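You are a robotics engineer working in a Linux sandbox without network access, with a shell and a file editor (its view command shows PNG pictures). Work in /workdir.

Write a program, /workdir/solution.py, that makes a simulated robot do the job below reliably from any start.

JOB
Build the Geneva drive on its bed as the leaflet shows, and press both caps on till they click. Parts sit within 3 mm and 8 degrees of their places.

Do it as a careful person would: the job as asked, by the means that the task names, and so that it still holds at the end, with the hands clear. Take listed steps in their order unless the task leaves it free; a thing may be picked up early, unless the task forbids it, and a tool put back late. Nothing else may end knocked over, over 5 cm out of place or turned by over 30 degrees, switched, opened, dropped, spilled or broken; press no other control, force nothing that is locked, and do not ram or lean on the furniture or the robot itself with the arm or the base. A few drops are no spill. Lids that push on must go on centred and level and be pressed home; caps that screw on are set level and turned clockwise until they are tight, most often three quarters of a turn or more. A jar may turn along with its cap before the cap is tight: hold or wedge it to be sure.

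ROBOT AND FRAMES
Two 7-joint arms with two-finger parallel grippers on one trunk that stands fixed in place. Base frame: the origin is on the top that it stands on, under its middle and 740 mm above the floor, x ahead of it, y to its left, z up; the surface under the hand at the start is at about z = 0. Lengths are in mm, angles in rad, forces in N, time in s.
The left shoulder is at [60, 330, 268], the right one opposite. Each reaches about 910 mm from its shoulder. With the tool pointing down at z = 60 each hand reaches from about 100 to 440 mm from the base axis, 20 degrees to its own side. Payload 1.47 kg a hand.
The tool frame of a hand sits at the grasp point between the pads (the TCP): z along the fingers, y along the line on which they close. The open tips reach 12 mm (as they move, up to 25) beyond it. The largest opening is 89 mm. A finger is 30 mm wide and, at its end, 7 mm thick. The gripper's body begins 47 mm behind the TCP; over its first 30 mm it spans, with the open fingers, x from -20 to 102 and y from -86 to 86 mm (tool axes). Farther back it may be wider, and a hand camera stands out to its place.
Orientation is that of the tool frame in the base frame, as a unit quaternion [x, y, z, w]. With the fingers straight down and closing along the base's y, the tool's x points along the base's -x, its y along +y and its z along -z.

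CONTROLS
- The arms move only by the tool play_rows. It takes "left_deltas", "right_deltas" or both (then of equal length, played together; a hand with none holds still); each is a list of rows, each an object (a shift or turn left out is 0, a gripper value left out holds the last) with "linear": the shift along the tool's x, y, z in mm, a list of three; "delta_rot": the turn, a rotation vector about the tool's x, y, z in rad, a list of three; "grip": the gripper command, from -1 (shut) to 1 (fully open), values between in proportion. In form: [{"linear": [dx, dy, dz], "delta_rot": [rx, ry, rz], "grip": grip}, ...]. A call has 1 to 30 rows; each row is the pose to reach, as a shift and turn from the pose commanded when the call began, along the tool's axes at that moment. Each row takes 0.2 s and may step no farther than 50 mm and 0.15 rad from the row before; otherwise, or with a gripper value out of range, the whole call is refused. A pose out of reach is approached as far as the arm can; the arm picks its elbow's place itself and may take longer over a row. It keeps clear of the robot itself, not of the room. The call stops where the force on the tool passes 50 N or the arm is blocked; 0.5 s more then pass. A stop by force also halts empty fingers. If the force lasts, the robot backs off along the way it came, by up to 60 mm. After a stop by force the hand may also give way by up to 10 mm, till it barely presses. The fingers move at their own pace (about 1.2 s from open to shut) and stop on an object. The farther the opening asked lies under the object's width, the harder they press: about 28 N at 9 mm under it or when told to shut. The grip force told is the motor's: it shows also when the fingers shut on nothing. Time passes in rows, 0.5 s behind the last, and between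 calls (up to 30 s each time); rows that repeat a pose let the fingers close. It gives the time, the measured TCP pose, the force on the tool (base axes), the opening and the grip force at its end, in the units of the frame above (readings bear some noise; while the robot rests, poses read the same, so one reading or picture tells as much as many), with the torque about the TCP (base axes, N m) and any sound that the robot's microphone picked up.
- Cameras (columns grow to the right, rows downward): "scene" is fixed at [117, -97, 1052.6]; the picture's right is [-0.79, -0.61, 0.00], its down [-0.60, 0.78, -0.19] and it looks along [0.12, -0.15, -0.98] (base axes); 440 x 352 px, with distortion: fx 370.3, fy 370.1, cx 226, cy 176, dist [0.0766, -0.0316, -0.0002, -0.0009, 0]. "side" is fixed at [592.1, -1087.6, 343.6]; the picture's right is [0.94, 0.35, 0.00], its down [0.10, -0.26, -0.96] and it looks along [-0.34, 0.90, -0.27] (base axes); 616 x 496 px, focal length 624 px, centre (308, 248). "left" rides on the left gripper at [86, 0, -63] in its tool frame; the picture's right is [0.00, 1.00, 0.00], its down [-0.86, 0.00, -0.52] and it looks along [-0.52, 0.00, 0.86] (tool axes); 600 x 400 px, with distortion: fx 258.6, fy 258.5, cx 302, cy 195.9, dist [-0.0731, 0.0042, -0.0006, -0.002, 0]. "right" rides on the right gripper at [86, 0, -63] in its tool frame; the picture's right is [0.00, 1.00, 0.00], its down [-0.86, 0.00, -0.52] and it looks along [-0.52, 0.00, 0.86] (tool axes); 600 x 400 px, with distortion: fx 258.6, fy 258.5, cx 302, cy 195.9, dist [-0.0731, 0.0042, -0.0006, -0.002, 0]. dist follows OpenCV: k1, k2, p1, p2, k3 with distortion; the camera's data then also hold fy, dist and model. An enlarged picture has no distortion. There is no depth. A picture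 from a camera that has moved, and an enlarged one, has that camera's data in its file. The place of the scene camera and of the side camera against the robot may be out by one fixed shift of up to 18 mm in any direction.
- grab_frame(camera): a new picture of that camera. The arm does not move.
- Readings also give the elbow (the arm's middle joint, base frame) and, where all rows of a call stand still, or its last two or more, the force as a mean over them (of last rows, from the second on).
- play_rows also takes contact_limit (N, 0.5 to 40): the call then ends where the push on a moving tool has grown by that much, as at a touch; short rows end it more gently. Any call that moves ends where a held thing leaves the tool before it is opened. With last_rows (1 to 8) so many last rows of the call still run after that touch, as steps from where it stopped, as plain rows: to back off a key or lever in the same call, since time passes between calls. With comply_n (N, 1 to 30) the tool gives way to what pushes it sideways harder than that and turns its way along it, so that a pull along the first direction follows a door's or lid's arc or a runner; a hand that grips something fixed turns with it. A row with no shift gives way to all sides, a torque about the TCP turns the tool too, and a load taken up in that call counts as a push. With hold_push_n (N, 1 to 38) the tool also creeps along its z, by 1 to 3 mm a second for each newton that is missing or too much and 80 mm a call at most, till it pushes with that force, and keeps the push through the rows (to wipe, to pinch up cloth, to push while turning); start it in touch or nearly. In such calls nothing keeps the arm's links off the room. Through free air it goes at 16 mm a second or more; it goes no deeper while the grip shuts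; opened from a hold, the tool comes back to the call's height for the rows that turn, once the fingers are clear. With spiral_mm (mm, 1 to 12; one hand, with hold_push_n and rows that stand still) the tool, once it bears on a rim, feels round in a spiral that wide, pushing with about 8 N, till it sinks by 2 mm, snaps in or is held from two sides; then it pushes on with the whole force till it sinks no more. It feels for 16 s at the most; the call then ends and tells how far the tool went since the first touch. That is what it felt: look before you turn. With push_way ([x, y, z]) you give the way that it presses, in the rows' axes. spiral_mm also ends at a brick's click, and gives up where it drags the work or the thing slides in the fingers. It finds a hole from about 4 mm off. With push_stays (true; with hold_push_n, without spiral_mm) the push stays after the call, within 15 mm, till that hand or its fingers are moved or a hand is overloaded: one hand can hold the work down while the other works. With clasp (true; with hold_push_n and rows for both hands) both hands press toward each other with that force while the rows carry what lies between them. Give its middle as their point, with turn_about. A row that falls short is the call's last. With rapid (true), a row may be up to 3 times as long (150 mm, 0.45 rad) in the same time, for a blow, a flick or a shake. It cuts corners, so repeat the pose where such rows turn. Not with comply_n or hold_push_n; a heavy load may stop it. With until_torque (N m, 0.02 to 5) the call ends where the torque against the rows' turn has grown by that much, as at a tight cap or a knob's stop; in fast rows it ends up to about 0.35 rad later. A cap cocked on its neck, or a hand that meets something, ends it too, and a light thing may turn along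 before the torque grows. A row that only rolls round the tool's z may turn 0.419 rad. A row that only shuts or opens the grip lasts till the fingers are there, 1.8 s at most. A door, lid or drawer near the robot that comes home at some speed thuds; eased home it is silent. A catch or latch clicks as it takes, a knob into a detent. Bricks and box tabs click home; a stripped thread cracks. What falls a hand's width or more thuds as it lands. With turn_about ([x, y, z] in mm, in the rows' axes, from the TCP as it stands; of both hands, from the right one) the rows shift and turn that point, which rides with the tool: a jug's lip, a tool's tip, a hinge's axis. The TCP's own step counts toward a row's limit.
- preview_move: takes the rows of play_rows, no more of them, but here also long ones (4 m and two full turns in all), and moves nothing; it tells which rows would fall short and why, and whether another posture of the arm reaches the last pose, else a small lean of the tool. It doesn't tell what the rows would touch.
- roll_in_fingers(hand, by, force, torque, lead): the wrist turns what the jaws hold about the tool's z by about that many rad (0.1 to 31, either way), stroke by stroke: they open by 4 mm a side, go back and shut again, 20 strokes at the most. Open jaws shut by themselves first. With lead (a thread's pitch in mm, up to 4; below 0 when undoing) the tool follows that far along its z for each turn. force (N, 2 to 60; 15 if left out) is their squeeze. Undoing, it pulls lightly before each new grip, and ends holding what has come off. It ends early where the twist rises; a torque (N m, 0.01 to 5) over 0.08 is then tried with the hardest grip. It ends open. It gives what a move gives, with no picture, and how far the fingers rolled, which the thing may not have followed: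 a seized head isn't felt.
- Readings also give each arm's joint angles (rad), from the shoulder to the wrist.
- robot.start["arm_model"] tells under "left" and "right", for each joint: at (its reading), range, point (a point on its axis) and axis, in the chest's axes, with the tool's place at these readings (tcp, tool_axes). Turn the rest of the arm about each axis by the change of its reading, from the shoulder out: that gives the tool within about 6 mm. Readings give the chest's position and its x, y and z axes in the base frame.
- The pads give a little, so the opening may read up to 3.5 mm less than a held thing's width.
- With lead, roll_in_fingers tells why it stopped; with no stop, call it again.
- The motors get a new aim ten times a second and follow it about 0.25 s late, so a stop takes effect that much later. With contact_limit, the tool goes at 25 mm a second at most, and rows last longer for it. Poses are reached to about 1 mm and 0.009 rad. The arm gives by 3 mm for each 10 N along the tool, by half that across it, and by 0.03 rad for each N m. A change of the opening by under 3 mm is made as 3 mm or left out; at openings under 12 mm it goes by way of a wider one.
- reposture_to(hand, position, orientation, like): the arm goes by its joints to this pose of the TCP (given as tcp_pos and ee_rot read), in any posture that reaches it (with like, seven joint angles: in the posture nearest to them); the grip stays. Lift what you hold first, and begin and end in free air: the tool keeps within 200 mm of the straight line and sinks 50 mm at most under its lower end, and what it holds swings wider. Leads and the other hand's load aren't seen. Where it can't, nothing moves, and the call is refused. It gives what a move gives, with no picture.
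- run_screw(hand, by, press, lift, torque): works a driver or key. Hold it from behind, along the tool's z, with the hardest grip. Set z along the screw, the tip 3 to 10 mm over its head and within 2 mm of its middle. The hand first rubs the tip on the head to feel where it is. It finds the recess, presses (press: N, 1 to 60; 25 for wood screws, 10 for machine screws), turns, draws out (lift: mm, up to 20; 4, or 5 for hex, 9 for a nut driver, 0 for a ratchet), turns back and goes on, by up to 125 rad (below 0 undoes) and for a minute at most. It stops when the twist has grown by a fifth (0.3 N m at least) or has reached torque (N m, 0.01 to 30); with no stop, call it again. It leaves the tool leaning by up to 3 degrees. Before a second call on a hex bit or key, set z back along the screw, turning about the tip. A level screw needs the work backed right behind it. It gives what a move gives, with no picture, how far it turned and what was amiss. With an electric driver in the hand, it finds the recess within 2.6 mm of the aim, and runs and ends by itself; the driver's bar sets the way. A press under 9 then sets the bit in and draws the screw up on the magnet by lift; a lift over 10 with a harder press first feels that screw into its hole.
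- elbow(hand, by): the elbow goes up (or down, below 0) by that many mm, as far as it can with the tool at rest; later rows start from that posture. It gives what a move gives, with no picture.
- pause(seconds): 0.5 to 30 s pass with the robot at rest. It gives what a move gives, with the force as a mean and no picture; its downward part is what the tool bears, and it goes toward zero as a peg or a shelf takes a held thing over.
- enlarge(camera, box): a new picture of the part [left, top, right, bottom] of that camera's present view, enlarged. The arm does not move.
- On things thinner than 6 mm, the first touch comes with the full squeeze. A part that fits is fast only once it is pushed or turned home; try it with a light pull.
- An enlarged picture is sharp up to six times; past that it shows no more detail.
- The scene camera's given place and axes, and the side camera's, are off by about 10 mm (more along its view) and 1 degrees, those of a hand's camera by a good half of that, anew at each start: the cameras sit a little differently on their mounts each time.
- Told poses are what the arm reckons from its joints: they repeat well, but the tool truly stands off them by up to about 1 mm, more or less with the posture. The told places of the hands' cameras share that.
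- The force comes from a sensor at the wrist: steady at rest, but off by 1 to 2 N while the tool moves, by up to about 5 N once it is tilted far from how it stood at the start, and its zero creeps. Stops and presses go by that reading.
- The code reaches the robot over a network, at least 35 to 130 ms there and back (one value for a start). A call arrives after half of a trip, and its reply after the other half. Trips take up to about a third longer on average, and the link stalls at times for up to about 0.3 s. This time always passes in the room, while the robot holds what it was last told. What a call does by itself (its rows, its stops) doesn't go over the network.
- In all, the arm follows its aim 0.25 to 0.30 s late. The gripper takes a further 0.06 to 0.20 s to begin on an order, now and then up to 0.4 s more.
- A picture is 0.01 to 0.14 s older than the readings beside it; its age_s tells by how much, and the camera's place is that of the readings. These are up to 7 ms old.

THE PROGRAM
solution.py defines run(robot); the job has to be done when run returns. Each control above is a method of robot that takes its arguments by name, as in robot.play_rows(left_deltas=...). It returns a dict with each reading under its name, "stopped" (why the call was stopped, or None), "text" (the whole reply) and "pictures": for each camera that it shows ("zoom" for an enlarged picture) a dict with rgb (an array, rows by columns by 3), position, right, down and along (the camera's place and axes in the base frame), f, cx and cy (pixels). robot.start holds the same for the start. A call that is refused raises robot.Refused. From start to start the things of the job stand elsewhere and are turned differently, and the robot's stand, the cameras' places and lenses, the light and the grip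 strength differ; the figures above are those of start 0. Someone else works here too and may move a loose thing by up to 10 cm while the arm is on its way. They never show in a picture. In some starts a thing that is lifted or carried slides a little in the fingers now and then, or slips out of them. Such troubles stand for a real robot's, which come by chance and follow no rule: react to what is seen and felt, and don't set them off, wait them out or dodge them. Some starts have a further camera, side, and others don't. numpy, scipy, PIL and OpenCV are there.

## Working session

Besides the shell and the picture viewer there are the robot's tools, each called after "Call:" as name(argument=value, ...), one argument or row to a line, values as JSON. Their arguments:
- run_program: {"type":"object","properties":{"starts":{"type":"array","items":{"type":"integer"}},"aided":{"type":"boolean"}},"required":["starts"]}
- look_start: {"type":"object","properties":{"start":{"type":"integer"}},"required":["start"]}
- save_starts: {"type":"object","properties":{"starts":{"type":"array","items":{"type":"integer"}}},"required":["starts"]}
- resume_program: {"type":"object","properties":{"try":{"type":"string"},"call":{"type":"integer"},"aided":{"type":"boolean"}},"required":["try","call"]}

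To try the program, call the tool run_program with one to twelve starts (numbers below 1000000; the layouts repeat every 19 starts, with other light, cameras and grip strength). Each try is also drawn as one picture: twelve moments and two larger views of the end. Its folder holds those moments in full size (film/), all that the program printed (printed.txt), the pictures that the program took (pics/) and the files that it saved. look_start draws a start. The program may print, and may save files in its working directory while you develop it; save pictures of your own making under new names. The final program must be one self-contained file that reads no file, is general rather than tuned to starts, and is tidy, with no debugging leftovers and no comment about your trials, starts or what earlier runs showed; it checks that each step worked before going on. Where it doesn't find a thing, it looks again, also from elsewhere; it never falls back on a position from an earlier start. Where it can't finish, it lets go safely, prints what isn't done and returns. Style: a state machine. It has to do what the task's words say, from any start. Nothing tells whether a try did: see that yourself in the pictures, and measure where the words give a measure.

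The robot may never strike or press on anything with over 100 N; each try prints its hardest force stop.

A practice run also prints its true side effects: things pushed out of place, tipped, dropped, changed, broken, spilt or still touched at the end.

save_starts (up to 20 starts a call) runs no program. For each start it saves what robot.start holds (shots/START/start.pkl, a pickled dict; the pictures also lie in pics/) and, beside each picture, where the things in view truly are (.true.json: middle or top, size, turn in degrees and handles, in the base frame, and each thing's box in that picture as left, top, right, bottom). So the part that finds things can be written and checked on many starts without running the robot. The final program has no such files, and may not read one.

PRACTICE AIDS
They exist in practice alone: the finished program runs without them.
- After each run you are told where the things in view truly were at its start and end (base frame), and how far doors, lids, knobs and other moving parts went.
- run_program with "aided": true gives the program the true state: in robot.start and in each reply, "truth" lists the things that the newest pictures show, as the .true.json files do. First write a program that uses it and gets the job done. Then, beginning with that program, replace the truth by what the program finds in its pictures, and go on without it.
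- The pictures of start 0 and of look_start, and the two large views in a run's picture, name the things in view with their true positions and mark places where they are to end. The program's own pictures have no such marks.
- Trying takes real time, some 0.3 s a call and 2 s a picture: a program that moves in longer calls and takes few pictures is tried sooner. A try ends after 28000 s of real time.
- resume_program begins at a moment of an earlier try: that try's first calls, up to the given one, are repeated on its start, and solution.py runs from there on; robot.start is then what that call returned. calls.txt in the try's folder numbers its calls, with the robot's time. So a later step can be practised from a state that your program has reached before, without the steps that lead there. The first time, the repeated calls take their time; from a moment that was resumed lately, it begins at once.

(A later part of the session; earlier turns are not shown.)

```bash
cd /workdir; cat src/40_bench.py src/45_pilot.py
```

```text
# ------------------------------------------------------------------ what is known of the bench

# How far a thing's x, y, z and its turns about these may be off when it is looked at.
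RESTING = (4, 4, 0.03, 0.0003, 0.0003, 0.1)
TUMBLED = (4, 4, 6, 0.2, 0.2, 0.2)
SETTLED = (1, 1, 1, 0.02, 0.02, 0.02)
FREE = (10, 10, 10, 0.04, 0.04, 0.06)
IN_HAND = (0.7, 0.7, 2, 0.01, 0.01, 0.02)
ON_POST = (1, 1, 0.03, 0.0003, 0.0003, 0.05)
SLIDING = (0.7, 0.7, 2, 0.005, 0.005, 0.05)


class Thing:
    """A thing with its pose on what carries it: the bench (None), another thing, or an arm."""

    def __init__(self, kind, base=None, seat=None, depth=0.0):
        self.kind, self.shape = kind, kind.shape
        self.base, self.seat, self.depth = base, seat, depth    # where it belongs, and how far it slides on
        self.carrier, self.local, self.doubt = None, None, 0.0
        self.fitted = self.handled = self.strayed = False       # a strayed part may lie any way up
        self.last_place, self.missed_at, self.searches = None, [], 0

    @property
    def known(self):
        return self.local is not None

    @property
    def pose(self):
        return self.local if self.carrier is None else self.carrier.pose @ self.local

    @property
    def middle(self):
        return apply(self.pose, self.shape.middle)

    @property
    def home(self):
        return self.base.pose @ self.seat

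    @property
    def nominal(self):
        """Its home if what it sits on is turned just as the leaflet shows."""
        return self.base.nominal @ self.seat if self.base else self.pose

    @property
    def height(self):
        """How far it stands above its home."""
        return self.pose[2, 3] - self.home[2, 3]

    @property
    def threaded(self):
        """Whether it is on its post, pin or hexagon, or in its socket."""
        return norm(self.pose[:2, 3] - self.home[:2, 3]) < 4.5 and self.height < self.depth - 1 and self.pose[2, 2] > 0.99

    @property
    def askew(self):
        """How far it is turned from the way the leaflet shows."""
        return wrap(yaw_of(self.pose) - yaw_of(self.nominal), self.kind.period) if self.kind.period else 0.0

    @property
    def may_be_mistaken(self):
        """Whether it looks like another kind from afar, and hasn't been seen from near."""
        return self.kind in LOOKALIKES and not self.handled and (self.doubt > 0 or not self.known)

    @property
    def slack(self):
        return SLIDING if self.threaded else RESTING

    def put(self, pose, carrier=None, doubt=0.0):
        self.carrier, self.doubt = carrier, doubt
        self.local = pose if carrier is None else inv(carrier.pose) @ pose

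    def forget(self):
        self.last_place = self.last_place if self.strayed else self.middle
        self.carrier, self.local, self.fitted, self.strayed = None, None, False, True

    def misses(self, place):
        """How often it was looked for in vain at a place."""
        return sum(norm((place - other)[:2]) < 22 for other in self.missed_at)

    def balls(self, margin):
        return np.c_[apply(self.pose, self.shape.cloud), np.full(len(self.shape.cloud), margin)]


class Bench:
    """The bed, the parts in the leaflet's order, and what else is in the arms' way."""

    def __init__(self, arms):
        self.arms = arms
        self.bed, self.block, self.leaflet = Thing(BED_KIND), Thing(BLOCK_KIND), Thing(LEAFLET_KIND)
        crank = Thing(CRANK_KIND, self.bed, flat(CRANK_POST, 0, 23), 53)
        star = Thing(STAR_KIND, self.bed, flat(STAR_POST, 0, 32), 44)
        self.parts = [Thing(SHORT_KIND, self.bed, flat(CRANK_POST, 0, 15), 61),
                      Thing(TALL_KIND, self.bed, flat(STAR_POST, 0, 15), 61),
                      crank, Thing(ROLLER_KIND, crank, flat(-35, 0, 8), 12), star,
                      Thing(HANDLE_KIND, crank, flat(0, 0, 33), 10), Thing(DIAL_KIND, star, flat(0, 0, 24), 10),
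                      Thing(POINTER_KIND, self.bed, flat(SOCKET, 0, 15), 15),
                      Thing(CAP_KIND, self.bed, flat(CRANK_POST, 0, 66.5), 9.5),
                      Thing(CAP_KIND, self.bed, flat(STAR_POST, 0, 66.5), 9.5)]

    def things(self, but=()):
        """The things whose places are known and that no hand holds."""
        return [thing for thing in (self.bed, self.block, *self.parts)
                if thing.known and thing is not self.held and thing not in but]

    @property
    def cruise(self):
        """The height above which nothing stands on the bench but the leaflet."""
        return max([76] + [apply(thing.pose, thing.shape.corners)[:, 2].max() for thing in self.things()]) + 12

    @property
    def held(self):
        return next((part for part in self.parts if isinstance(part.carrier, Arm)), None)

    @property
    def main_arm(self):
        return min(self.arms, key=lambda arm: norm(arm.linkage.shoulder - self.bed.middle))

    def way_up(self, part, grasp):
        """The tool's poses from its grasp on a part to where the part is above everything."""
        upward = part.depth + 3 if part.threaded or part.kind is POINTER_KIND else 3
        return [part.pose @ grasp] + ascent(part.pose @ grasp, max(self.cruise - part.shape.lowest(part.pose), 20), upward)

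    def other(self, arm):
        return self.arms[1 - self.arms.index(arm)]

    def fixtures(self, arm):
        """Balls round what is tall: the mast, the other arm and the leaflet."""
        balls = [MAST, self.other(arm).balls(STOWED)]
        if self.leaflet.known:
            face = apply(LEAFLET_LEAN, [(x, y, -6) for x in np.linspace(-205, 205, 22) for y in np.linspace(10, 300, 16)])
            rear = [(x, y, z) for x in np.linspace(-190, 190, 7) for y in (170, 240, 310, 380) for z in (50, 130, 210)]
            balls += [np.c_[apply(self.leaflet.pose, face), np.full(len(face), 14 + self.leaflet.doubt)],
                      np.c_[apply(self.leaflet.pose, rear), np.full(len(rear), 50 + self.leaflet.doubt)]]
        return np.vstack(balls)

    def room(self, arm, touching=(), without=(), leeway=0.0):
        """The space round an arm; it may come right up to the bed's things and to those in touching."""
        exact = [thing for thing in self.things() if thing.fitted or thing in touching or thing is self.bed and not thing.doubt]
        things = [thing.balls(0 if thing in exact else 2.5 - leeway + thing.doubt / 2) for thing in self.things(without)]
        return Room(arm, self.other(arm), self.fixtures(arm) - (0, 0, 0, 2 * leeway), things)

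    def free_places(self, part):
        """Poses for a part on bare patches of the bench, within easy reach of the arm that is nearest to the bed."""
        arm = self.main_arm
        places = np.vstack([arc(*arm.linkage.shoulder[:2], radius, -2, 2, 40 / radius) for radius in range(300, 600, 40)])
        used = cv2.convexHull(np.float32([thing.middle[:2] for thing in self.things()] + [(60, -330), (60, 330)]))
        places = places[[cv2.pointPolygonTest(used, tuple(place), True) > -30 for place in places]]
        solid = self.room(arm, without=[part]).solid
        solid = solid[solid[:, 2] < 250]
        clear = (cdist(places, solid[:, :2]) - solid[:, 3]).min(1) - part.shape.radius
        merit = np.minimum(clear, 90) - 0.05 * norm(places - part.middle[:2], axis=1)
        return [flat(*places[k], 0, yaw) for k in np.argsort(-merit)[:8] if clear[k] > 25 for yaw in np.arange(8) * TAU / 8]


class Room:
    """Tells which poses an arm can take without touching anything."""

    def __init__(self, arm, other, fixtures, things):
        self.arm, self.linkage = arm, arm.linkage
        self.solid = np.vstack([fixtures, arm.linkage.column, *things])
        self.tall = np.vstack([fixtures, *(balls[balls[:, 2] > 30][::7] for balls in things)])
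        # The robot keeps a hand well away from the other arm and from its own arm's foot.
        self.guarded = np.vstack([self.solid, other.balls(STOWED) + (0, 0, 0, 70), arm.linkage.column + (0, 0, 0, 8),
                                  (*arm.linkage.shoulder[:2], 55, 82)])

    def gap(self, tool, opening, held=None):
        """The least distance from the hand, and what it holds, to anything else."""
        bodies = [(hand_shape(round(opening)), tool, self.guarded)] + ([(held.shape, tool @ held.local, self.solid)] if held else [])
        return min(min(gap_to_boxes(shape, pose, balls), shape.lowest(pose)) for shape, pose, balls in bodies)

    def reaches(self, tool, spare=0.0):
        """Whether the arm gets there, with that much to spare both ways, and its links stay clear."""
        if any(norm(pose[:3, 3] - tool[:3, 3]) < 20 and norm(rotvec(inv(pose) @ tool)) < 0.15 for pose in self.arm.barred):
            return False
        outward = unit((tool[:3, 3] - self.linkage.shoulder) * (1, 1, 0))
        for shift in {-spare / 3, 0, spare}:
            joints = self.linkage.posture(shifted(tool, shift * outward))
            if joints is None:
                return False
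            links = self.linkage.balls(joints)
            if gap_between(links, self.tall) < 5 or (links[:, 2] - links[:, 3]).min() < 35:
                return False
        return True

    def rate(self, tool, opening, above):
        """How good a pose is to come down to from the one above; None if it won't do."""
        wrist = abs(self.linkage.polar(tool)[3])
        if wrist > 2.7 or self.gap(tool, opening) < 0.5 or not (self.reaches(tool, 12) and self.reaches(above, 12)):
            return None
        gap = min(self.gap(tool + share * (above - tool), opening) for share in (0.1, 0.3, 0.6, 1))
        straightness = max(0.5 - abs(self.linkage.posture(tool)[5]), 0)     # a straight wrist moves jerkily
        return min(gap, 9) - 0.6 * wrist ** 2 - 25 * straightness if gap > 0.5 else None

    def routes(self, goal, opening, held=None):
        """Lists of poses that lead clear of everything from the arm's place to the goal."""
        here = self.arm.pose
        ends = [(pose[:3, 3], self.gap(pose, opening, held) - 0.5, self.reaches(pose)) for pose in (here, goal)]

        def passable(pose):
            near = [end for end in ends if norm(pose[:3, 3] - end[0]) < 100]
            return (self.gap(pose, opening, held) >= min([8] + [end[1] for end in near])
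                    and (self.reaches(pose) or not all(end[2] for end in near)))

        for stations in detours(self.arm.polar(), self.linkage.polar(goal)):
            poses = self.arm.swing(*stations)
            if all(map(passable, poses[2::4])) and all(map(passable, poses)):
                yield poses


def detours(start, end):
    """Lists of polar stations that lead to the end: the direct way first, then higher, nearer in, or at random."""
    low = max(start[2], end[2])
    for height in sorted({low, low + 50, *(z for z in (250, 340, 420) if z > low)}):
        for farthest in [1000] + [limit for limit in (560, 440, 320) if limit < max(start[1], end[1])]:
            yield [np.r_[at[0], min(at[1], farthest), height, at[3:]] for at in (start, end)] + [end]
    chance = np.random.default_rng(0)
    for _ in range(400):
        stations = [start + (end - start) * share for share in np.sort(chance.random(2) * 1.4 - 0.2).clip(0, 1)]
        for station in stations:
            station[:3] += chance.normal(0, 0.2), chance.normal(0, 80), abs(chance.normal(0, 120))
            station[1] = max(station[1], 100)
        yield stations + [end]


# ------------------------------------------------------------------ choosing a grasp

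TILTS = ((0,), (0.2, -0.2), (0.37, -0.37), (0.55, -0.5), (0.72, -0.58), (0.9,))
PICKS = (-0.5, -0.3, -0.13, 0, 0.3, 0.6, 0.9)       # the tool's tilts for taking a part that lies over
STEEPEST = (-0.55, 1.1)                             # and the most that it tilts to stand it up


def grasp_pose(grip, yaw, tilt):
    """The tool in a part's frame, with the fingers' lowest corner just above the grip's low end."""
    side = -1 if tilt < 0 else 1
    lead = min(15 * np.cos(tilt), max(3.5, 0.15 * (grip.high - grip.low) / max(abs(np.tan(tilt)), 1e-6)))
    corner = np.array([grip.x - side * lead * np.cos(yaw), -side * lead * np.sin(yaw), grip.low + 1.5])
    axes = pointing_down(yaw, tilt)
    return frame(corner - axes @ (-15 * side, 0, tip_reach(grip.width)), axes)


def ascent(tool, rise, upward=3.0):
    """Poses that raise the tool by rise: straight up at first, then back along the fingers."""
    low = shifted(tool, (0, 0, min(upward, rise)))
    return straight(tool, low, 6) + straight(low, shifted(low, tool[:3, 2] * max(rise - upward, 0) / tool[2, 2]), 16)


def twins(kind, pose):
    """All the poses in which a part looks as it does in the given one."""
    return [pose @ flat(yaw=yaw) for yaw in np.arange(0, TAU - 0.01, kind.period or TAU / 24)]


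def nearest_twin(kind, pose, other):
    """Of the poses in which a part looks as it does in the given one, the nearest to the other."""
    turn = yaw_of(inv(pose) @ other)
    return pose @ flat(yaw=turn - (wrap(turn, kind.period) if kind.period else 0))


def stance_for(part, rotation, grasp, opening):
    """A held part's pose, turned so, as low over the origin as it and the hand can go."""
    pose = part.shape.standing(rotation)
    return shifted(pose, (0, 0, max(1 - hand_shape(round(opening)).lowest(pose @ grasp), 0)))


def lying_ways(part, play):
    """Grasps on a part that lies over, with stances to leave it in, as (merit, grip, grasp, stance).

    Best is to stand it up; next, to turn it part of the way; last, to take it as it lies to where there is more room.
    """
    kind, floor = part.kind, part.shape.lowest(part.pose)
    holds = [(grip, flip[:3, :3]) for grip in kind.grips for flip in kind.flips] + [(grip, spin((TAU / 4, 0, 0))) for grip in kind.pinches]
    for (grip, base, yaw), pick in product([(*hold, yaw) for hold in holds for yaw in hold[0].yaws], PICKS):
        ahead, aside, up = part.pose[2, :3] @ base @ spin((0, 0, yaw))
        tilt = wrap(np.arctan2(-ahead, up) - 0.3) + 0.3 + pick
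        axes, end = base @ pointing_down(yaw, tilt), np.clip(tilt, *STEEPEST)
        short = abs(tilt - end)
        aims = [(60, part.pose[:3, :3]), (3 * short + (10 + 20 * short) * (short > kind.steady), pointing_down(yaw, end) @ axes.T)]
        for along, deep in product((-11, -8, -4, 0, 4, 8, 11), (2.5, 3.5, 5, 7)) if abs(aside) < 0.72 else ():
            grasp = frame(grip.middle - axes @ (along, 0, tip_reach(grip.width) - deep), axes)
            if fingers_shape(grip.width).lowest(part.pose @ grasp) > floor + 1.2:
                for cost, rotation in aims[:1 + (grip in kind.grips)]:
                    stance = stance_for(part, rotation, grasp, grip.width + play)
                    if part.shape.lowest(stance) < 2.5:
                        yield round(min(15 - abs(along), 1.5 * deep, 7) - 10 * abs(aside) - cost), grip, grasp, stance


@dataclass
class Plan:
    """An arm, its grasp in the part's frame, and the pose in which the part is to be left."""

    arm: Arm
    grip: Grip
    grasp: np.ndarray
    opening: float
    goal: np.ndarray
    final: bool = False     # else the part is only set down where it can be taken anew


def best_goal(room, goals, grasp, opening, cruise):
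    """The best of the goals to bring a held part down to, as (merit, goal), or None."""
    rated = [(room.rate(goal @ grasp, opening, shifted(goal @ grasp, (0, 0, cruise - goal[2, 3]))), goal) for goal in goals]
    return max((item for item in rated if item[0] is not None), key=itemgetter(0), default=None)


class Planner:
    """Finds a way for one of the arms, the first if it can, to move a part; a tight plan keeps less clearance."""

    def __init__(self, bench, part, arms, tight=False):
        self.bench, self.part = bench, part
        self.play = 5.0 if tight else 11.0      # how much wider than the part the jaws open
        self.rooms = [(bench.room(arm, [part], leeway=3.0 * tight), bench.room(arm, without=[part])) for arm in arms]

    def best(self, choice, ways):
        """The best plan for an arm among some (grip, grasp, goals), or None."""
        (here, there), part = self.rooms[choice], self.part
        picks = [(here.rate(part.pose @ grasp, grip.width + self.play, self.bench.way_up(part, grasp)[-1]), grip, grasp, goals)
                 for grip, grasp, goals in ways if (part.pose @ grasp)[2, 2] < -0.5]
        plans = []
        for merit, grip, grasp, goals in sorted((pick for pick in picks if pick[0] is not None), key=lambda pick: -pick[0]):
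            end = best_goal(there, goals, grasp, grip.width + self.play, self.bench.cruise)
            if end:
                plans.append((merit + end[0], Plan(here.arm, grip, grasp, grip.width + self.play, end[1])))
            if len(plans) * len(goals) >= 16:
                break
        return max(plans, key=itemgetter(0))[1] if plans else None

    def to(self, goals):
        """Plans to take the part to one of the goals, the least tilted first."""
        for level, choice in sorted(np.ndindex(len(TILTS), len(self.rooms)), key=lambda pair: pair[0] + 1.5 * pair[1]):
            for grip in self.part.kind.grips:
                yield self.best(choice, [(grip, grasp_pose(grip, yaw, tilt), goals) for tilt in TILTS[level] for yaw in grip.yaws])

    def upright(self, places):
        """Plans to take a part that lies over to one of the places, and stand it up there if that can be done."""
        ways = sorted(lying_ways(self.part, self.play), key=lambda way: -way[0])
        for _, group in groupby(ways, key=itemgetter(0)):
            group = [(grip, grasp, [place @ stance for place in places]) for _, grip, grasp, stance in group]
            for choice in range(len(self.rooms)):
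                yield self.best(choice, group)

    def plan(self):
        """Straight to the part's home if that can be done, else to a better place on the bench."""
        part = self.part
        for plan in filter(None, self.to(twins(part.kind, part.nominal if part.threaded else part.home))):
            return replace(plan, final=True)
        places = [] if part.threaded else self.bench.free_places(part)
        return next(filter(None, self.to(places) if part.pose[2, 2] > 0.75 else self.upright(places)), None)


# ------------------------------------------------------------------ moving about


class Trouble(Exception):
    """A step didn't work."""


def viewpoints(arm, target, distance, turn=0.0, aside=0.0):
    """Tool poses from which the camera has a point ahead of it (or that far aside), the most upright first."""
    bearing = arm.linkage.polar(frame(target))[0]
    for (tilt, share), change in product(((0, 1), (0, 0.6), (0.4, 0.6), (0.8, 0.4), (1.1, 0.2)), (1, 1.25, 0.8, 1.5)):
        axes = pointing_down(bearing + share * turn, tilt)
        yield frame(target - axes @ apply(arm.mount, (aside, 0, distance * change)), axes)


class Pilot:
    """Takes one arm at a time over the bench, with the other one folded away."""

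    def __init__(self, bench):
        self.bench = bench

    def route(self, arm, goal, opening=None):
        """A clear way to a pose that the robot agrees to, or None."""
        routes = self.bench.room(arm).routes(goal, opening or arm.opening, self.bench.held)
        return next(filter(arm.can, islice(routes, 12)), None)

    def stow(self, arm):
        """Folds an arm away at its own side."""
        if arm.stowed:
            return
        high = arm.polar()
        high[1:3] = min(high[1], 520), 420
        arm.follow(self.bench.leaflet.known and self.route(arm, arm.rest) or arm.swing(high, arm.linkage.polar(arm.rest)))
        arm.repose(arm.rest, STOWED)
        arm.stowed = True

    def travel(self, arm, goal, opening=None):
        """Takes an arm to a pose; tells whether there is a clear way to it."""
        if arm.stowed:
            self.stow(self.bench.other(arm))
            arm.repose(arm.rest, arm.linkage.posture(arm.rest))
            arm.stowed = False
        poses = self.route(arm, goal, opening)
        if poses is None:
            arm.barred.append(goal)
            return False
        arrived, reason = arm.follow(poses, opening), arm.reply["stopped"]
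        if arm.contorted and not reason:
            self.stow(arm)
        if arm.stowed or not arrived:
            raise Trouble(reason or "the arm fell short")
        return True

    def go(self, arm, goal, opening=None):
        if not self.travel(arm, goal, opening):
            raise Trouble("there is no clear way")

    def descend(self, arm, poses):
        """Takes a hand down among the things, feeling for whatever may be in its way."""
        if not (arm.can(poses) and arm.play(poses, contact_limit=5)):
            arm.barred.append(poses[-1])
            raise Trouble(arm.reply["stopped"] or "the arm can't get down there")

    def rise(self, arm):
        """Takes a hand up above the things: straight up if it holds one, else back along its fingers."""
        held = self.bench.held
        by = self.bench.cruise - (held.shape.lowest(held.pose) if held else arm.pose[2, 3] - 25)
        if by > 0:
            arm.play(straight(arm.pose, shifted(arm.pose, (0, 0, by)), 8) if held else ascent(arm.pose, by))

    def face(self, arm, target, *manner):
        """Brings an arm's camera to look at a point; tells whether there is a place to do so from."""
        room = self.bench.room(arm)
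        poses = (pose for pose in viewpoints(arm, target, *manner)
                 if pose[2, 3] > self.bench.cruise + 30 and room.gap(pose, WIDEST) > 15 and room.reaches(pose, 12))
        return any(self.travel(arm, pose, WIDEST) for pose in islice(poses, 3))
```

```bash
cd /workdir; cat src/50_look.py src/32_move.py; cat dev/wrap.py
```

```text
# ------------------------------------------------------------------ looking


def screens(bench, arm, thing):
    """What may hide a thing from an arm's camera."""
    near = [other for other in (bench.bed, bench.block, *bench.parts)
            if other.known and other is not thing and norm(other.middle - thing.middle) < other.shape.radius + thing.shape.radius + 60]
    return [(fingers_shape(round(arm.opening)), arm.pose)] + [(other.shape, other.pose) for other in near]


def surroundings(shape, pose, reach):
    corners = apply(pose, shape.corners)
    return np.vstack([corners + step for step in reach * np.array([(1, 0, 0), (-1, 0, 0), (0, 1, 0), (0, -1, 0)])])


def weigh_range(view, shape, seen, expected, slack):
    """Moves a fitted pose along the line of sight toward the expected one, as a thing's size tells its range only roughly."""
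    middle = apply(seen, shape.middle)
    ray, error = middle - view.eye, middle - apply(expected, shape.middle)
    weighed = ray / np.square(slack[:3])
    return shifted(seen, -ray * (weighed @ error) / (weighed @ ray + (shape.radius / 0.2) ** 2))


def match(view, kind, pose, others, reach, turn, slack=RESTING):
    """The best fit of a thing within reach mm and turn rad of a pose, as (score, pose)."""
    shape, turn = kind.shape, min(turn, kind.period / 2)
    turns = np.linspace(-turn, turn, 2 * round(turn / 0.06) + 1) if turn > 0.03 else [0]

    def fitted(start):
        end = refine(view, shape, start, slack, others)
        return support(view, shape, end, others), end

    def merit(fit):
        return fit[0] - 0.06 * (norm(apply(fit[1], shape.middle) - apply(pose, shape.middle)) / max(reach, 2.5)) ** 2

    ranges = (-1.8, -0.9, 0, 0.9, 1.8) if slack[2] > 3 else [0]
    toward = unit(view.eye - apply(pose, shape.middle))
    poses = [shifted(turned(pose, yaw), toward * step * slack[2]) for yaw in turns for step in ranges]
    starts = [start for _, start in sweep(view, shape, poses, reach, others, 55)[:3]]
    coarse = view.reduced(int(np.clip(shape.radius * view.scale(pose[:3, 3]) / 50, 1, 4)))
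    starts += [refine(coarse, shape, start, slack, others) for start in starts[:2]]
    best = max(map(fitted, [pose, *starts]), key=merit)
    if len(turns) > 1 and kind is not BED_KIND:
        centred = frame(best[1][:3, 3], pose[:3, :3])
        starts = [turned(centred, yaw) for yaw in np.arange(-turn, turn, 0.03)]
        starts.sort(key=lambda start: -support(coarse, shape, start, others))
        best = max([best, *map(fitted, starts[:2])], key=merit)
    return best[0], weigh_range(view, shape, best[1], pose, slack)


def locate(bench, arm, thing, reach, turn=0.0, slack=RESTING):
    """Looks closely at a thing and corrects its pose; tells whether it is there."""
    view = arm.camera.close_up(surroundings(thing.shape, thing.pose, reach + 6))
    score, pose = match(view, thing.kind, thing.pose, screens(bench, arm, thing), reach, turn, slack)
    if score > 0.45:
        thing.put(pose, thing.carrier)
    return score > 0.45


def leaning(down):
    """The least turn that makes a direction point down."""
    axis = np.cross(down, FOOT)
    return spin(np.arctan2(norm(axis), np.dot(down, FOOT)) * (unit(axis) if axis.any() else np.array([0, 1, 0])))


def closed_in(view, shape, pose):
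    """A rough pose drawn to the edges in a view."""
    coarse = view.reduced(int(np.clip(shape.radius * view.scale(pose[:3, 3]) / 35, 1, 6)))
    for picture in (coarse, coarse, view):
        pose = refine(picture, shape, pose, TUMBLED)
    return pose


def guesses(view, kind, place, reach):
    """The likeliest poses of a part that lies anyhow near a place, as one view has them."""
    shape, pixel = kind.shape, view.project(place)

    def swept(downs, floor, step, size):
        poses = []
        for down in downs:
            stance = shape.standing(leaning(down))
            x, y, _ = view.on_plane(pixel, floor + apply(stance, shape.middle)[2])[0]
            poses += [flat(x, y, floor, yaw) @ stance for yaw in (kind.turns(step) if down in (FOOT, TOP) else np.arange(0, TAU, step))]
        return [pose for _, pose in sweep(view, shape, poses, reach, (), size)]

    slants = [(np.sin(lean) * np.cos(way), np.sin(lean) * np.sin(way), -np.cos(lean))
              for lean in np.arange(0.3, np.pi if kind.sides else 1, 0.35) for way in kind.turns(0.35 / np.sin(lean))]
    starts = [pose for down in (FOOT, *kind.sides) for floor in (0, 18, 40) for pose in swept([down], floor, 0.1, 30)[:2]]
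    poses = [closed_in(view, shape, pose) for pose in starts + swept(slants, 10, 0.2, 16)[:50]]
    poses.sort(key=lambda pose: (0.4 - support(view, shape, pose)) * len(view.edges(shape, pose, 4)[0]))
    return [pose for k, pose in enumerate(poses) if all(abs(pose - other)[:3, 2].max() > 0.1 for other in poses[:k])][:5] + poses[1:3]


def triangulate(views, shape, poses):
    """One pose from those that several views give."""
    middles = np.array([apply(pose, shape.middle) for pose in poses])
    across = np.array([np.eye(3) - 0.99 * np.outer(ray, ray) for ray in unit(middles - [view.eye for view in views])])
    middle = np.linalg.solve(across.sum(0), np.einsum("kij,kj", across, middles))
    rotation = Rotation.from_matrix([pose[:3, :3] for pose in poses]).mean().as_matrix()
    return frame(middle - rotation @ shape.middle, rotation)


def find_pose(looks, kind, near, reach):
    """The best fit to several (view, screens) of a part that lies anyhow near a pose, as (score, pose)."""
    shape, views, fits = kind.shape, [view for view, _ in looks], []
    for pose in [near] + [pose for view in views for pose in guesses(view, kind, apply(near, shape.middle), reach)]:
        pose = triangulate(views, shape, [closed_in(view, shape, sweep(view, shape, [pose], reach, (), 25)[0][1]) for view in views])
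        for _ in range(2):
            seen = [refine(view, shape, pose, SETTLED, others) for view, others in looks]
            pose = triangulate(views, shape, seen)
        backed, shown, whole = np.sum([np.array([support(view, shape, at, others), 1, 0]) * len(view.edges(shape, at, 4, others)[0])
                                       + (0, 0, len(view.edges(shape, at, 4)[0])) for (view, others), at in zip(looks, seen)], axis=0)
        if all(norm(apply(pose, shape.middle) - apply(at, other.middle)) > 9 for other, at in looks[0][1]):
            fits.append((backed - 0.4 * max(shown, whole / 2), backed / max(shown, whole / 2, 1), pose))
    _, score, pose = max(fits, key=itemgetter(0), default=(0, 0, near))
    pose = max(pose @ kind.flips, key=lambda pose: pose[2, 2])
    if abs(pose[2, 2]) > 0.997:
        pose = nudged(pose, np.r_[0, 0, 0, rotvec(leaning(-pose[:3, 2] * np.sign(pose[2, 2])))], apply(pose, shape.middle))
    return score, shifted(pose, (0, 0, -shape.lowest(pose) * (shape.lowest(pose) < 3)))


def chart_of(bench, view):
    """A wide picture's chart, without the robot."""
    chart = Chart(view, np.vstack([MAST] + [arm.balls(arm.joints) for arm in bench.arms]))
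    for arm in bench.arms:
        for prism in fingers_shape(round(arm.opening)).prisms:
            chart.cover(Shape(prism), arm.pose)
    return chart


def leads(bench, view, part):
    """Where a wide picture hints at a strayed part, by its shape or its colour alone, as (strength, place)."""
    chart, (inner, outer) = chart_of(bench, view), part.kind.spot
    kind = replace(part.kind, spot=(min(inner, 7) if part.kind.sides else inner, outer), rest=0)
    likeness = chart.likeness(kind.tint)
    if bench.leaflet.known:
        chart.cover(LEAFLET, bench.leaflet.pose @ LEAFLET_LEAN)
    pieces = [(prism, thing.pose) for thing in bench.things([bench.block] * (part.kind is POINTER_KIND)) for prism in thing.shape.prisms]
    for prism, pose in [piece for piece in pieces if chart.sample(likeness, apply(piece[1], piece[0].top_points(3))).mean() > 0.4]:
        chart.cover(Shape(prism), pose)
    found = [(0.55 * strength, place) for strength, place in chart.spots(kind, likeness, 6)]
    for prism, pose in pieces:
        chart.cover(Shape(prism), pose)
    chart.cover_beyond()
    found += chart.spots(kind, likeness, 6)
    return found + [(score + 0.3, apply(pose, part.shape.middle)) for score, pose in chart.candidates(part.kind) if score > 0.53]


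def take_stock(bench, view, wanted, doubt):
    """Searches a wide picture for the wanted things, and for loose ones that are no longer where they were."""
    chart = chart_of(bench, view)
    if not bench.leaflet.known or bench.leaflet.doubt > doubt + 4:
        score, pose = chart.leaflet()
        if score > 1.1:
            bench.leaflet.put(pose, doubt=doubt + 4)
    if bench.leaflet.known:
        chart.cover(LEAFLET, bench.leaflet.pose @ LEAFLET_LEAN)
    for thing in bench.things():
        if thing in wanted and chart.is_bare(thing.shape, thing.pose):
            thing.forget()
        else:
            chart.cover(thing.shape, thing.pose)
    for kinds in SEARCH_ORDER:
        offers = [(score, thing, pose) for thing in wanted if thing.kind in kinds and not thing.known
                  for score, pose in chart.candidates(thing.kind) if score > 0.53]
        for _, thing, pose in sorted(offers, key=lambda offer: -offer[0]):
            middle = apply(pose, thing.shape.middle)
            if not thing.known and chart.sample(chart.seen, middle) and thing.misses(middle) < 2:
                thing.put(pose, doubt=doubt)
                chart.cover(thing.shape, pose)
                if thing.kind is POINTER_KIND and not thing.handled:
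                    bench.block.put(shifted(pose, (0, 0, -thing.kind.rest)), doubt=doubt)
                    chart.cover(BLOCK, bench.block.pose)


def align_scene(bench, camera, view):
    """Corrects the scene camera's place by the bed, whose pose is known well; tells whether that worked."""
    others = [(thing.shape, thing.pose) for thing in bench.parts if thing.fitted]
    score, pose = match(view, BED_KIND, bench.bed.pose, others, 60, 0.06, (15, 15, 12, 0.015, 0.015, 0.03))
    if score < 0.45:
        return False
    step = inv(view.pose) @ bench.bed.pose @ inv(pose) @ view.pose
    view.pose, camera.fix = view.pose @ step, camera.fix @ step
    return True


def fit_mount(sightings, bed):
    """From pairs of a told camera place and the bed's pose before that camera: the camera's fix, the bed's pose, each misfit."""
    marks = np.vstack([np.c_[rectangle(200, 120), np.full(4, 15)], [(CRANK_POST, 0, 76), (STAR_POST, 0, 76)]])
    trust = np.r_[np.full(3, 0.2), np.full(3, 80), np.array([1, 1, 100]) / (0.7 + bed.doubt)]

    def unpack(figures):
        return frame(figures[:3], spin(figures[3:6])), bed.pose @ flat(figures[6], figures[7], 0, figures[8])

    def errors(figures):
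        fix, place = unpack(figures)
        return np.array([apply(told @ fix @ seen, marks) - apply(place, marks) for told, seen in sightings])

    best = least_squares(lambda figures: np.r_[errors(figures).ravel(), figures * trust], np.zeros(9),
                         x_scale=[1, 1, 1, 0.005, 0.005, 0.005, 1, 1, 0.005]).x
    return *unpack(best), np.abs(errors(best)).max((1, 2))


def straight(start, end, step=45.0):
    """Poses along a straight line, each within a row's reach of the one before."""
    shift, turn = end[:3, 3] - start[:3, 3], rotvec(end @ inv(start))
    count = int(max(norm(shift) / step, norm(turn) / 0.14)) + 1
    return [nudged(start, np.r_[shift, turn] * k / count, start[:3, 3]) for k in range(1, count + 1)]


class Arm:
    """One arm with its gripper and camera."""

    def __init__(self, robot, side):
        self.robot, self.side = robot, side
        self.linkage = Linkage(robot.start["arm_model"][side], np.array(robot.start["chest position"]))
        self.camera = Camera(robot, side)
        self.mount = inv(self.tool_pose(robot.start)) @ self.camera.whole.pose
        self.calibrated = self.stowed = self.clicked = False
        self.barred = []    # poses that it has failed to get to
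        self.rest = self.linkage.forward(STOWED)[0]
        self.read(robot.start)

    def tool_pose(self, reply):
        return frame(reply[self.side + "_tcp_pos"], Rotation.from_quat(reply[self.side + "_ee_rot"]).as_matrix())

    def read(self, reply):
        self.pose, self.reply = self.tool_pose(reply), reply
        self.joints = np.array(reply[self.side + "_joint angles"])
        self.opening = reply[self.side + "_opening"]
        self.clicked |= "snap" in str(reply.get("heard"))
        self.camera.whole.pose = self.pose @ self.mount @ self.camera.fix

    def balls(self, joints):
        return np.vstack([self.linkage.column, self.linkage.balls(joints)])

    def polar(self):
        """Where the tool is, with its yaw counted the way the wrist is wound."""
        polar = self.linkage.polar(self.pose)
        wound = -self.linkage.sense[6] * self.joints[6]
        polar[3] = wound + wrap(polar[3] - wound)
        return polar

    def swing(self, *stations):
        """Poses from here through the polar stations."""
        poses, stations = [], [self.polar(), *stations]
        for a, b in zip(stations, stations[1:]):
            way = b - a
            length = norm([way[0] * max(a[1], b[1]), way[1], way[2]])
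            count = int(max(length / 45, norm([way[0] + way[3], norm(way[4:])]) / 0.135, abs(way[3]) / 0.2)) + 1
            poses += [self.linkage.from_polar(a + way * k / count) for k in range(1, count + 1)]
        return poses

    def rows(self, poses, **grip):
        rows, turn = [], np.zeros(3)
        for step in inv(self.pose) @ poses:
            short = rotvec(step)
            turn = min(short, short - TAU * unit(short), key=lambda other: norm(other - turn))
            rows.append({"linear": step[:3, 3].tolist(), "delta_rot": turn.tolist(), **grip})
        return {self.side + "_deltas": rows}

    def can(self, poses):
        """Asks the robot whether it would get through the poses."""
        sample = poses[::-(len(poses) // 30 + 1)][::-1]
        return "fall short" not in self.robot.preview_move(**self.rows(sample))["text"]

    def play(self, poses, opening=None, **options):
        """Runs through the poses; tells whether it got to the last without being stopped."""
        grip = {} if opening is None else {"grip": float(np.clip(2 * opening / WIDEST - 1, -1, 1))}
        for k in range(0, len(poses), 20):
            batch = poses[k:k + 20]
            way = norm(batch[-1][:3, 3] - self.pose[:3, 3])
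            self.read(self.robot.play_rows(**self.rows(batch, **grip), **options))
            miss = inv(self.pose) @ batch[-1]
            if self.reply["stopped"] or norm(miss[:3, 3]) > 4 + 0.02 * way or norm(rotvec(miss)) > 0.05:
                return False
        return True

    def move(self, pose, step=45.0, **options):
        return self.play(straight(self.pose, pose, step), **options)

    def lift(self, by, **options):
        return self.move(shifted(self.pose, (0, 0, by)), **options)

    def grip(self, opening):
        self.play([self.pose] * 2, opening)

    def wait(self, seconds):
        self.read(self.robot.pause(seconds=seconds))

    def holds(self, width):
        return -4.5 < self.opening - width < 2.5

    def repose(self, pose, joints):
        self.read(self.robot.reposture_to(hand=self.side, position=pose[:3, 3].tolist(), like=list(map(float, joints)),
                                          orientation=Rotation.from_matrix(pose[:3, :3]).as_quat().tolist()))

    def straighten(self):
        """Brings the elbow and the shoulder back to their usual posture, with the tool at rest."""
        usual, forward = self.linkage.posture(self.pose), self.linkage.forward
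        if usual is None or forward(usual)[1][3, 2] > forward(self.joints)[1][3, 2] + 10:
            self.read(self.robot.elbow(hand=self.side, by=200))
        if usual is not None and abs(self.joints[2]) > 0.3:
            if norm((forward((self.joints + usual) / 2)[0] - forward(self.joints)[0])[:3, 3]) < 9:
                with suppress(self.robot.Refused):
                    self.repose(self.pose, usual)

    def follow(self, poses, opening=None):
        """Runs a long way in stretches, since the posture drifts as it goes; tells whether it got there."""
        for stretch in np.array_split(np.array(poses), -(-len(poses) // 12)):
            if not self.play(stretch, opening):
                return False
            self.straighten()
        return True

    @property
    def contorted(self):
        """Whether the shoulder or the wrist has turned over, so that the links aren't where they are planned to be."""
        return abs(self.joints[2]) > 1.5 or abs(self.joints[4]) > 2.1


# ======== dev wrapper
import pickle, time, traceback
np.set_printoptions(precision=1, suppress=True, linewidth=250)
LOG = open("log.txt", "w"); SHOTS = []; CTX = dict(clock=0, call=0, truth=None, state="", B=None, n=0)
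_print = print
def print(*a, **k):
    if k or not str(a[0])[:5].isupper(): _print(*a, **k)
def log(*a): print(f"{CTX['clock']:6.1f} #{CTX['call']}", *a, file=LOG, flush=True)
NM = {'bed':'drive bed','star wheel':'star wheel','crank wheel':'crank wheel','dial':'index dial','handle':'crank handle','pointer':'dial pointer','tall collar':'tall collar','short collar':'short collar','cap':'post cap','roller':'pin roller'}
KNOWN = ("clock", "text", "pictures", "stopped", "truth", "chest position", "chest axes")
T0 = time.time()
def guard():
    if CTX["clock"] > 3000 or CTX["call"] > 2500 or time.process_time() > 1500: log("GUARD"); raise SystemError("dev guard")
def rel():
    B = CTX["B"]; p = B.bench.held
    if not p or CTX["state"] not in ("insert", "release", "align"): return ""
    pose = B.arm.tool_pose(CTX["r"]) @ p.local; d = pose[:3, 3] - p.home[:3, 3]
    return f"rel {d @ pointing_down(yaw_of(B.arm.pose)) * (1, 1, -1)} {np.degrees(rotvec(pose @ inv(B.goal())))}"
class Spy:
    def __init__(s, r): s._r = r; s.start = r.start; s.Refused = r.Refused
    def __getattr__(s, name):
        f = getattr(s._r, name)
        def call(**k):
            r = f(**k); guard(); CTX["call"] += 1; CTX["r"] = r; CTX["clock"] = r.get("clock", CTX["clock"])
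            if r.get("truth"): CTX["truth"] = r["truth"]
            if name == "enlarge": return r
            if name == "preview_move":
                if "fall short" in r["text"]: log("   PREV", r["text"][r["text"].find("("):][:150])
                return r
            h = k.get("hand") or ("left" if "left_deltas" in k else "right" if "right_deltas" in k else CTX["B"].arm.side)
            rows = k.get(h + "_deltas", [])
            extra = {a: b for a, b in r.items() if a not in KNOWN and not a.startswith(("left_", "right_")) and "allow a turn" not in a}
            opts = {a: b for a, b in k.items() if "deltas" not in a and a not in ("hand", "position", "orientation", "like", "push_way")}
            g = lambda key: np.array(r.get(h + key, []))
            log("  ", name[:4], h[0], len(rows), np.array(rows[-1]["linear"]) if rows else "", opts or "", "p", g("_tcp_pos"), "F", g("_mean force") if h + "_mean force" in r else g("_ft_force"), "T", g("_ft_torque") * 100, "o", g("_opening"), f"q {g('_joint angles')[:6]}" if abs(g("_joint angles")[[2, 4]]).max() > 0.6 else "", (r.get("stopped") or "").replace("; the commanded pose is now the measured one", "").replace("the force on the tool changed by as much as was asked", "LIMIT"), {a: b for a, b in extra.items() if "stopped" not in a} or "", rel())
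            return r
        return call
def truth_err(kind, pose):
    T = [t for t in CTX["truth"] or [] if t["name"] == NM.get(kind.name)]
    if not T: return ""
    m = apply(pose, kind.shape.middle); t = min(T, key=lambda t: norm(m - t["centre"]))
    dy = np.degrees(wrap(yaw_of(pose) - np.radians(t["yaw"]) - np.pi * (kind in (CRANK_KIND, HANDLE_KIND)), kind.period)) if kind.period else 0
    return f"err {m - t['centre']} {dy:.1f} tilt {t['tilt']}"
def keep(view, kind, pose, p, sc, others, a, k):
    CTX["n"] += 1
    im = np.ascontiguousarray(np.clip(view.rgb, 0, 255).astype(np.uint8)[:, :, ::-1]); raw = cv2.imencode(".png", im)[1]
    for q in view.edges(kind.shape, p, 6, others)[1]: cv2.circle(im, tuple(np.round(q * 16).astype(int)), 14, (0, 255, 0), -1, cv2.LINE_AA, 4)
    cv2.putText(im, f"{CTX['n']} {CTX['state']} {kind.name} {sc:.2f}", (5, 22), 0, 0.75, (255, 255, 0), 2); cv2.imwrite(f"fit{CTX['n']:03d}.jpg", im)
    B = CTX["B"]
    pickle.dump(dict(raw=raw, cam=view.pose, f=view.f, centre=view.centre, kind=kind.name, start=pose, pose=p, args=a, kw=k, state=CTX["state"], truth=CTX["truth"], tool=B.arm.pose if B.arm else None, opening=B.arm.opening if B.arm else None,
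                     others=[(next((n for n, v in globals().items() if v is s and n.isupper()), "FINGERS"), at) for s, at in others]), open(f"fit{CTX['n']:03d}.pkl", "wb"))
_match = match
def match(view, kind, pose, others, *a, **k):
    t = time.process_time(); sc, p = _match(view, kind, pose, others, *a, **k)
    log(f"  fit{CTX['n'] + 1} {kind.name} {sc:.2f} moved", apply(p, kind.shape.middle) - apply(pose, kind.shape.middle), np.degrees(rotvec(p @ inv(pose))), truth_err(kind, p), f"{time.process_time() - t:.1f}s")
    keep(view, kind, pose, p, sc, others, a, k)
    return sc, p
_find_pose = find_pose
def tr(kind): return [(q["centre"], q["tilt"]) for q in CTX["truth"] or [] if q["name"] == NM[kind.name]]
def pack(view): return dict(raw=cv2.imencode(".jpg", np.ascontiguousarray(np.clip(view.rgb, 0, 255).astype(np.uint8)[:, :, ::-1]), [cv2.IMWRITE_JPEG_QUALITY, 98])[1], cam=view.pose, f=view.f, centre=view.centre)
def named(others): return [(next((n for n, v in globals().items() if v is s and n.isupper()), "FINGERS"), at) for s, at in others]
def find_pose(looks, kind, near, reach):
    place = apply(near, kind.shape.middle); t = time.process_time(); sc, p = _find_pose(looks, kind, near, reach)
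    for view, others in looks: keep(view, kind, flat(*place - kind.shape.middle), p, sc, others, (reach,), {})
    pickle.dump(dict(last=CTX["n"], count=len(looks), place=place, reach=reach, kind=kind.name, truth=CTX["truth"]), open(f"exam{CTX['n']:03d}.pkl", "wb"))
    log(f"  POSE{CTX['n']} {kind.name} {sc:.2f}", "at", apply(p, kind.shape.middle), f"tilt {np.degrees(np.arccos(p[2, 2].clip(-1, 1))):.0f}", "true", tr(kind), f"{time.process_time() - t:.1f}s")
    return sc, p
_leads = leads
def leads(bench, view, part):
    r = _leads(bench, view, part); log(f"  LEADS{CTX['n']}", part.kind.name, "last", part.last_place[:2].round(), " ".join(f"{s:.2f}{p[:2].round()}" for s, p in r), "true", tr(part.kind))
    pickle.dump(dict(**pack(view), truth=CTX["truth"], part=bench.parts.index(part), last=part.last_place, state=snapshot(bench)), open(f"wide{CTX['n']:03d}.pkl", "wb"))
    return r
def snapshot(bench):
    return dict(things=[(t.pose if t.known else None, t.doubt, t.fitted, t.handled, t.strayed, t.missed_at) for t in (bench.bed, bench.block, bench.leaflet, *bench.parts)], arms=[(a.pose, a.joints, a.opening) for a in bench.arms])
_plan = Planner.plan
def plan(self):
    t = time.process_time(); r = _plan(self)
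    if r is None or not r.final:
        log("  PLAN", None if r is None else f"stage pick tilt {np.degrees(np.arccos(-(self.part.pose @ r.grasp)[2, 2].clip(-1, 1))):.0f} end tilt {np.degrees(np.arccos(-(r.goal @ r.grasp)[2, 2].clip(-1, 1))):.0f} part {np.degrees(np.arccos(r.goal[2, 2].clip(-1, 1))):.0f}", f"{time.process_time() - t:.1f}s")
        pickle.dump(dict(part=self.bench.parts.index(self.part), state=snapshot(self.bench)), open(f"plan{CTX['call']:04d}.pkl", "wb"))
    return r
Planner.plan = plan
DROPS = 0.4
if DROPS:
    MOST_STEPS = 900
    _carry = Builder.carry; DONE = set()
    def carry(self):
        part, arm = self.part, self.arm
        rng = np.random.default_rng([int(abs(self.bench.bed.pose[0, 3]) * 100), self.bench.parts.index(part)])
        if part in DONE or rng.random() > DROPS * (2 if part.kind in (POINTER_KIND, CAP_KIND, HANDLE_KIND) else 0.7): return _carry(self)
        DONE.add(part)
        goal = self.tool_for(self.goal(), self.bench.cruise + 10 - part.home[2, 3])
        way = next(self.bench.room(arm).routes(goal, arm.opening, part), [])
        share = rng.choice([0, rng.random()])
        arm.play(way[:int(len(way) * share)])
        big = part.kind in (STAR_KIND, CRANK_KIND, DIAL_KIND)
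        tilt = rng.uniform(0, 0.3 if big else 0.8); a = rng.uniform(0, TAU)
        to = nudged(arm.pose, np.r_[0, 0, 10, tilt * np.cos(a), tilt * np.sin(a), 0], part.middle)
        if self.bench.room(arm).gap(to, arm.opening + 10, part) > 3 and self.bench.room(arm).reaches(to): arm.move(to)
        arm.grip(arm.opening + 14); log("  DROP", part.kind.name, f"{share:.2f} {tilt:.2f}", part.middle)
        raise Trouble("dropped for a test")
    Builder.carry = carry
_fit_mount = fit_mount
def fit_mount(*a):
    r = _fit_mount(*a); log("  mount", r[0][:3, 3], np.degrees(rotvec(r[0])), "misfit", r[2], truth_err(BED_KIND, r[1])); return r
_take_stock = take_stock
def take_stock(bench, view, wanted, doubt):
    before = snapshot(bench); old = {t: t.local for t in wanted}; _take_stock(bench, view, wanted, doubt); wanted = [t for t in wanted if t.local is None or t.local is not old[t]]; CTX["n"] += 1; cv2.imwrite(f"fit{CTX['n']:03d}.jpg", np.clip(view.rgb, 0, 255).astype(np.uint8)[:, :, ::-1])
    pickle.dump(dict(**pack(view), truth=CTX["truth"], doubt=doubt, wanted=len(old), state=before), open(f"stock{CTX['n']:03d}.pkl", "wb"))
    log(f"  stock{CTX['n']}", "; ".join(t.kind.name + " " + (truth_err(t.kind, t.pose)[4:].replace(" tilt 0", "") or str(t.middle) if t.known else "MISSING " + str([(q["centre"], q["tilt"]) for q in CTX["truth"] or [] if q["name"] == NM[t.kind.name]])) for t in wanted))
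def traced(name):
    f = getattr(Builder, name)
    def g(self):
        CTX["state"] = name; CTX["B"] = self
        extra = ""
        if name == "approach": extra = f"{self.plan.arm.side} pick {self.plan.arm.linkage.polar(self.part.pose @ self.plan.grasp)[[1, 3, 5]] * (1, 57.3, 57.3)} place {self.plan.arm.linkage.polar(self.plan.goal @ self.plan.grasp)[[1, 3]] * (1, 57.3)}"
        log(name.upper(), self.part.kind.name if self.part else "", extra)
        try: return f(self)
        except Exception as e: log("!!", type(e).__name__, e); raise
    setattr(Builder, name, g)
for s in State:
    traced(s.name.lower())
_run = run
def run(robot):
    CTX["truth"] = robot.start.get("truth"); _run(Spy(robot)); log("END", time.process_time())
```

```bash
cd /workdir; cat dev/ev.sh dev/l.sh; ls runs | tail -12; grep -n "force\|!!" runs/028_start45/log.txt | cut -c1-220 | tail -40
```

```text
#!/bin/sh
# dev/ev.sh RUN t0 t1 [n]: recovery events between clock times
awk -v a=$2 -v b=$3 '$1>=a && $1<=b' /workdir/runs/$1/log.txt | grep "POSE\|PLAN\|DROP\|!!" | sed -e 's/  */ /g' -e 's/\[ /[/g' -e 's/\.0,/,/g' -e 's/\.0\]/]/g' -e 's/; the commanded.*//' -e 's/stopped in row//' -e 's/Trouble //' -e 's/ [0-9.]*s$//' -e 's/stage pick tilt//' -e 's/the force on the tool changed by as much as was asked/LIMIT/' -e 's/\([0-9]\)\.[0-9] /\1 /g' | grep -v "for a test\|no way to\|not where" | cut -c1-120 | head -${4:-20}
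#!/bin/sh
# dev/l.sh RUN FROM TO : compact log between clock times
awk -v a=$2 -v b=$3 '$1>=a && $1<=b' /workdir/runs/$1*/log.txt | sed -e 's/  */ /g' -e 's/\[ /[/g' -e "s/'//g" -e 's/contact_limit/lim/' -e 's/stopped in row/stop/' -e 's/(\(left\|right\) hand)//' -e 's/ [0-9.]*s$//' -e 's/ T \[[^]]*\]//' | cut -c1-${4:-200}
024_start47
025_start43
026_start43
027_start43
028_start40
028_start42
028_start45
028_start48
028_start49
028_start50
028_start51
028_start55
251: 309.5 #232 !! Trouble dropped for a test
353: 443.9 #326 !! Trouble dropped for a test
633: 982.8 #625 !! Trouble dropped for a test
704:1076.6 #692 !! Trouble dropped for a test
726:1105.6 #720 !! Trouble it is not where it was
749:1146.4 #749 !! Trouble it is not where it was
794:1223.8 #807 !! Trouble there is no way to take it
849:1339.5 #877 !! Trouble it is not where it was
874:1375.7 #905 !! Trouble it is not where it was
897:1416.6 #934 !! Trouble it is not where it was
926:1458.6 #965 !! Trouble there is no way to take it
953:1498.3 #995 !! Trouble there is no way to take it
977:1542.2 #1025 !! Trouble it is not where it was
997:1577.5 #1051 !! Trouble it is not where it was
1019:1615.1 #1079 !! Trouble it is not where it was
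1054:1677.1 #1123 !! Trouble it is not where it was
1079:1721.4 #1153 !! Trouble it is not where it was
1110:1763.3 #1186 !! Trouble there is no way to take it
1133:1798.9 #1215 !! Trouble it is not where it was
1152:1826.0 #1232 !! Trouble there is no way to take it
1162:1839.3 #1240 !! Trouble it is not where it was
1174:1853.4 #1254    play l 8 [ -6.7  -5.6 116.1]  p [395.1 585.2 277.8] F [-1.6  0.7 -5.1] T [ -6. -21.  -6.] o 88.8  stopped in row 6 (left hand): the force on the tool passed its limit at 69 N (the readings are from a
1175:1853.4 #1254 !! Trouble stopped in row 6 (left hand): the force on the tool passed its limit at 69 N (the readings are from after the stop); the commanded pose is now the measured one
1192:1876.1 #1274 !! Trouble it is not where it was
1209:1905.9 #1293 !! Trouble it is not where it was
1224:1921.8 #1309 !! Trouble it is not where it was
1243:1948.6 #1331 !! Trouble it is not where it was
1257:1968.8 #1346 !! Trouble it is not where it was
1280:1998.7 #1374 !! Trouble it is not where it was
```

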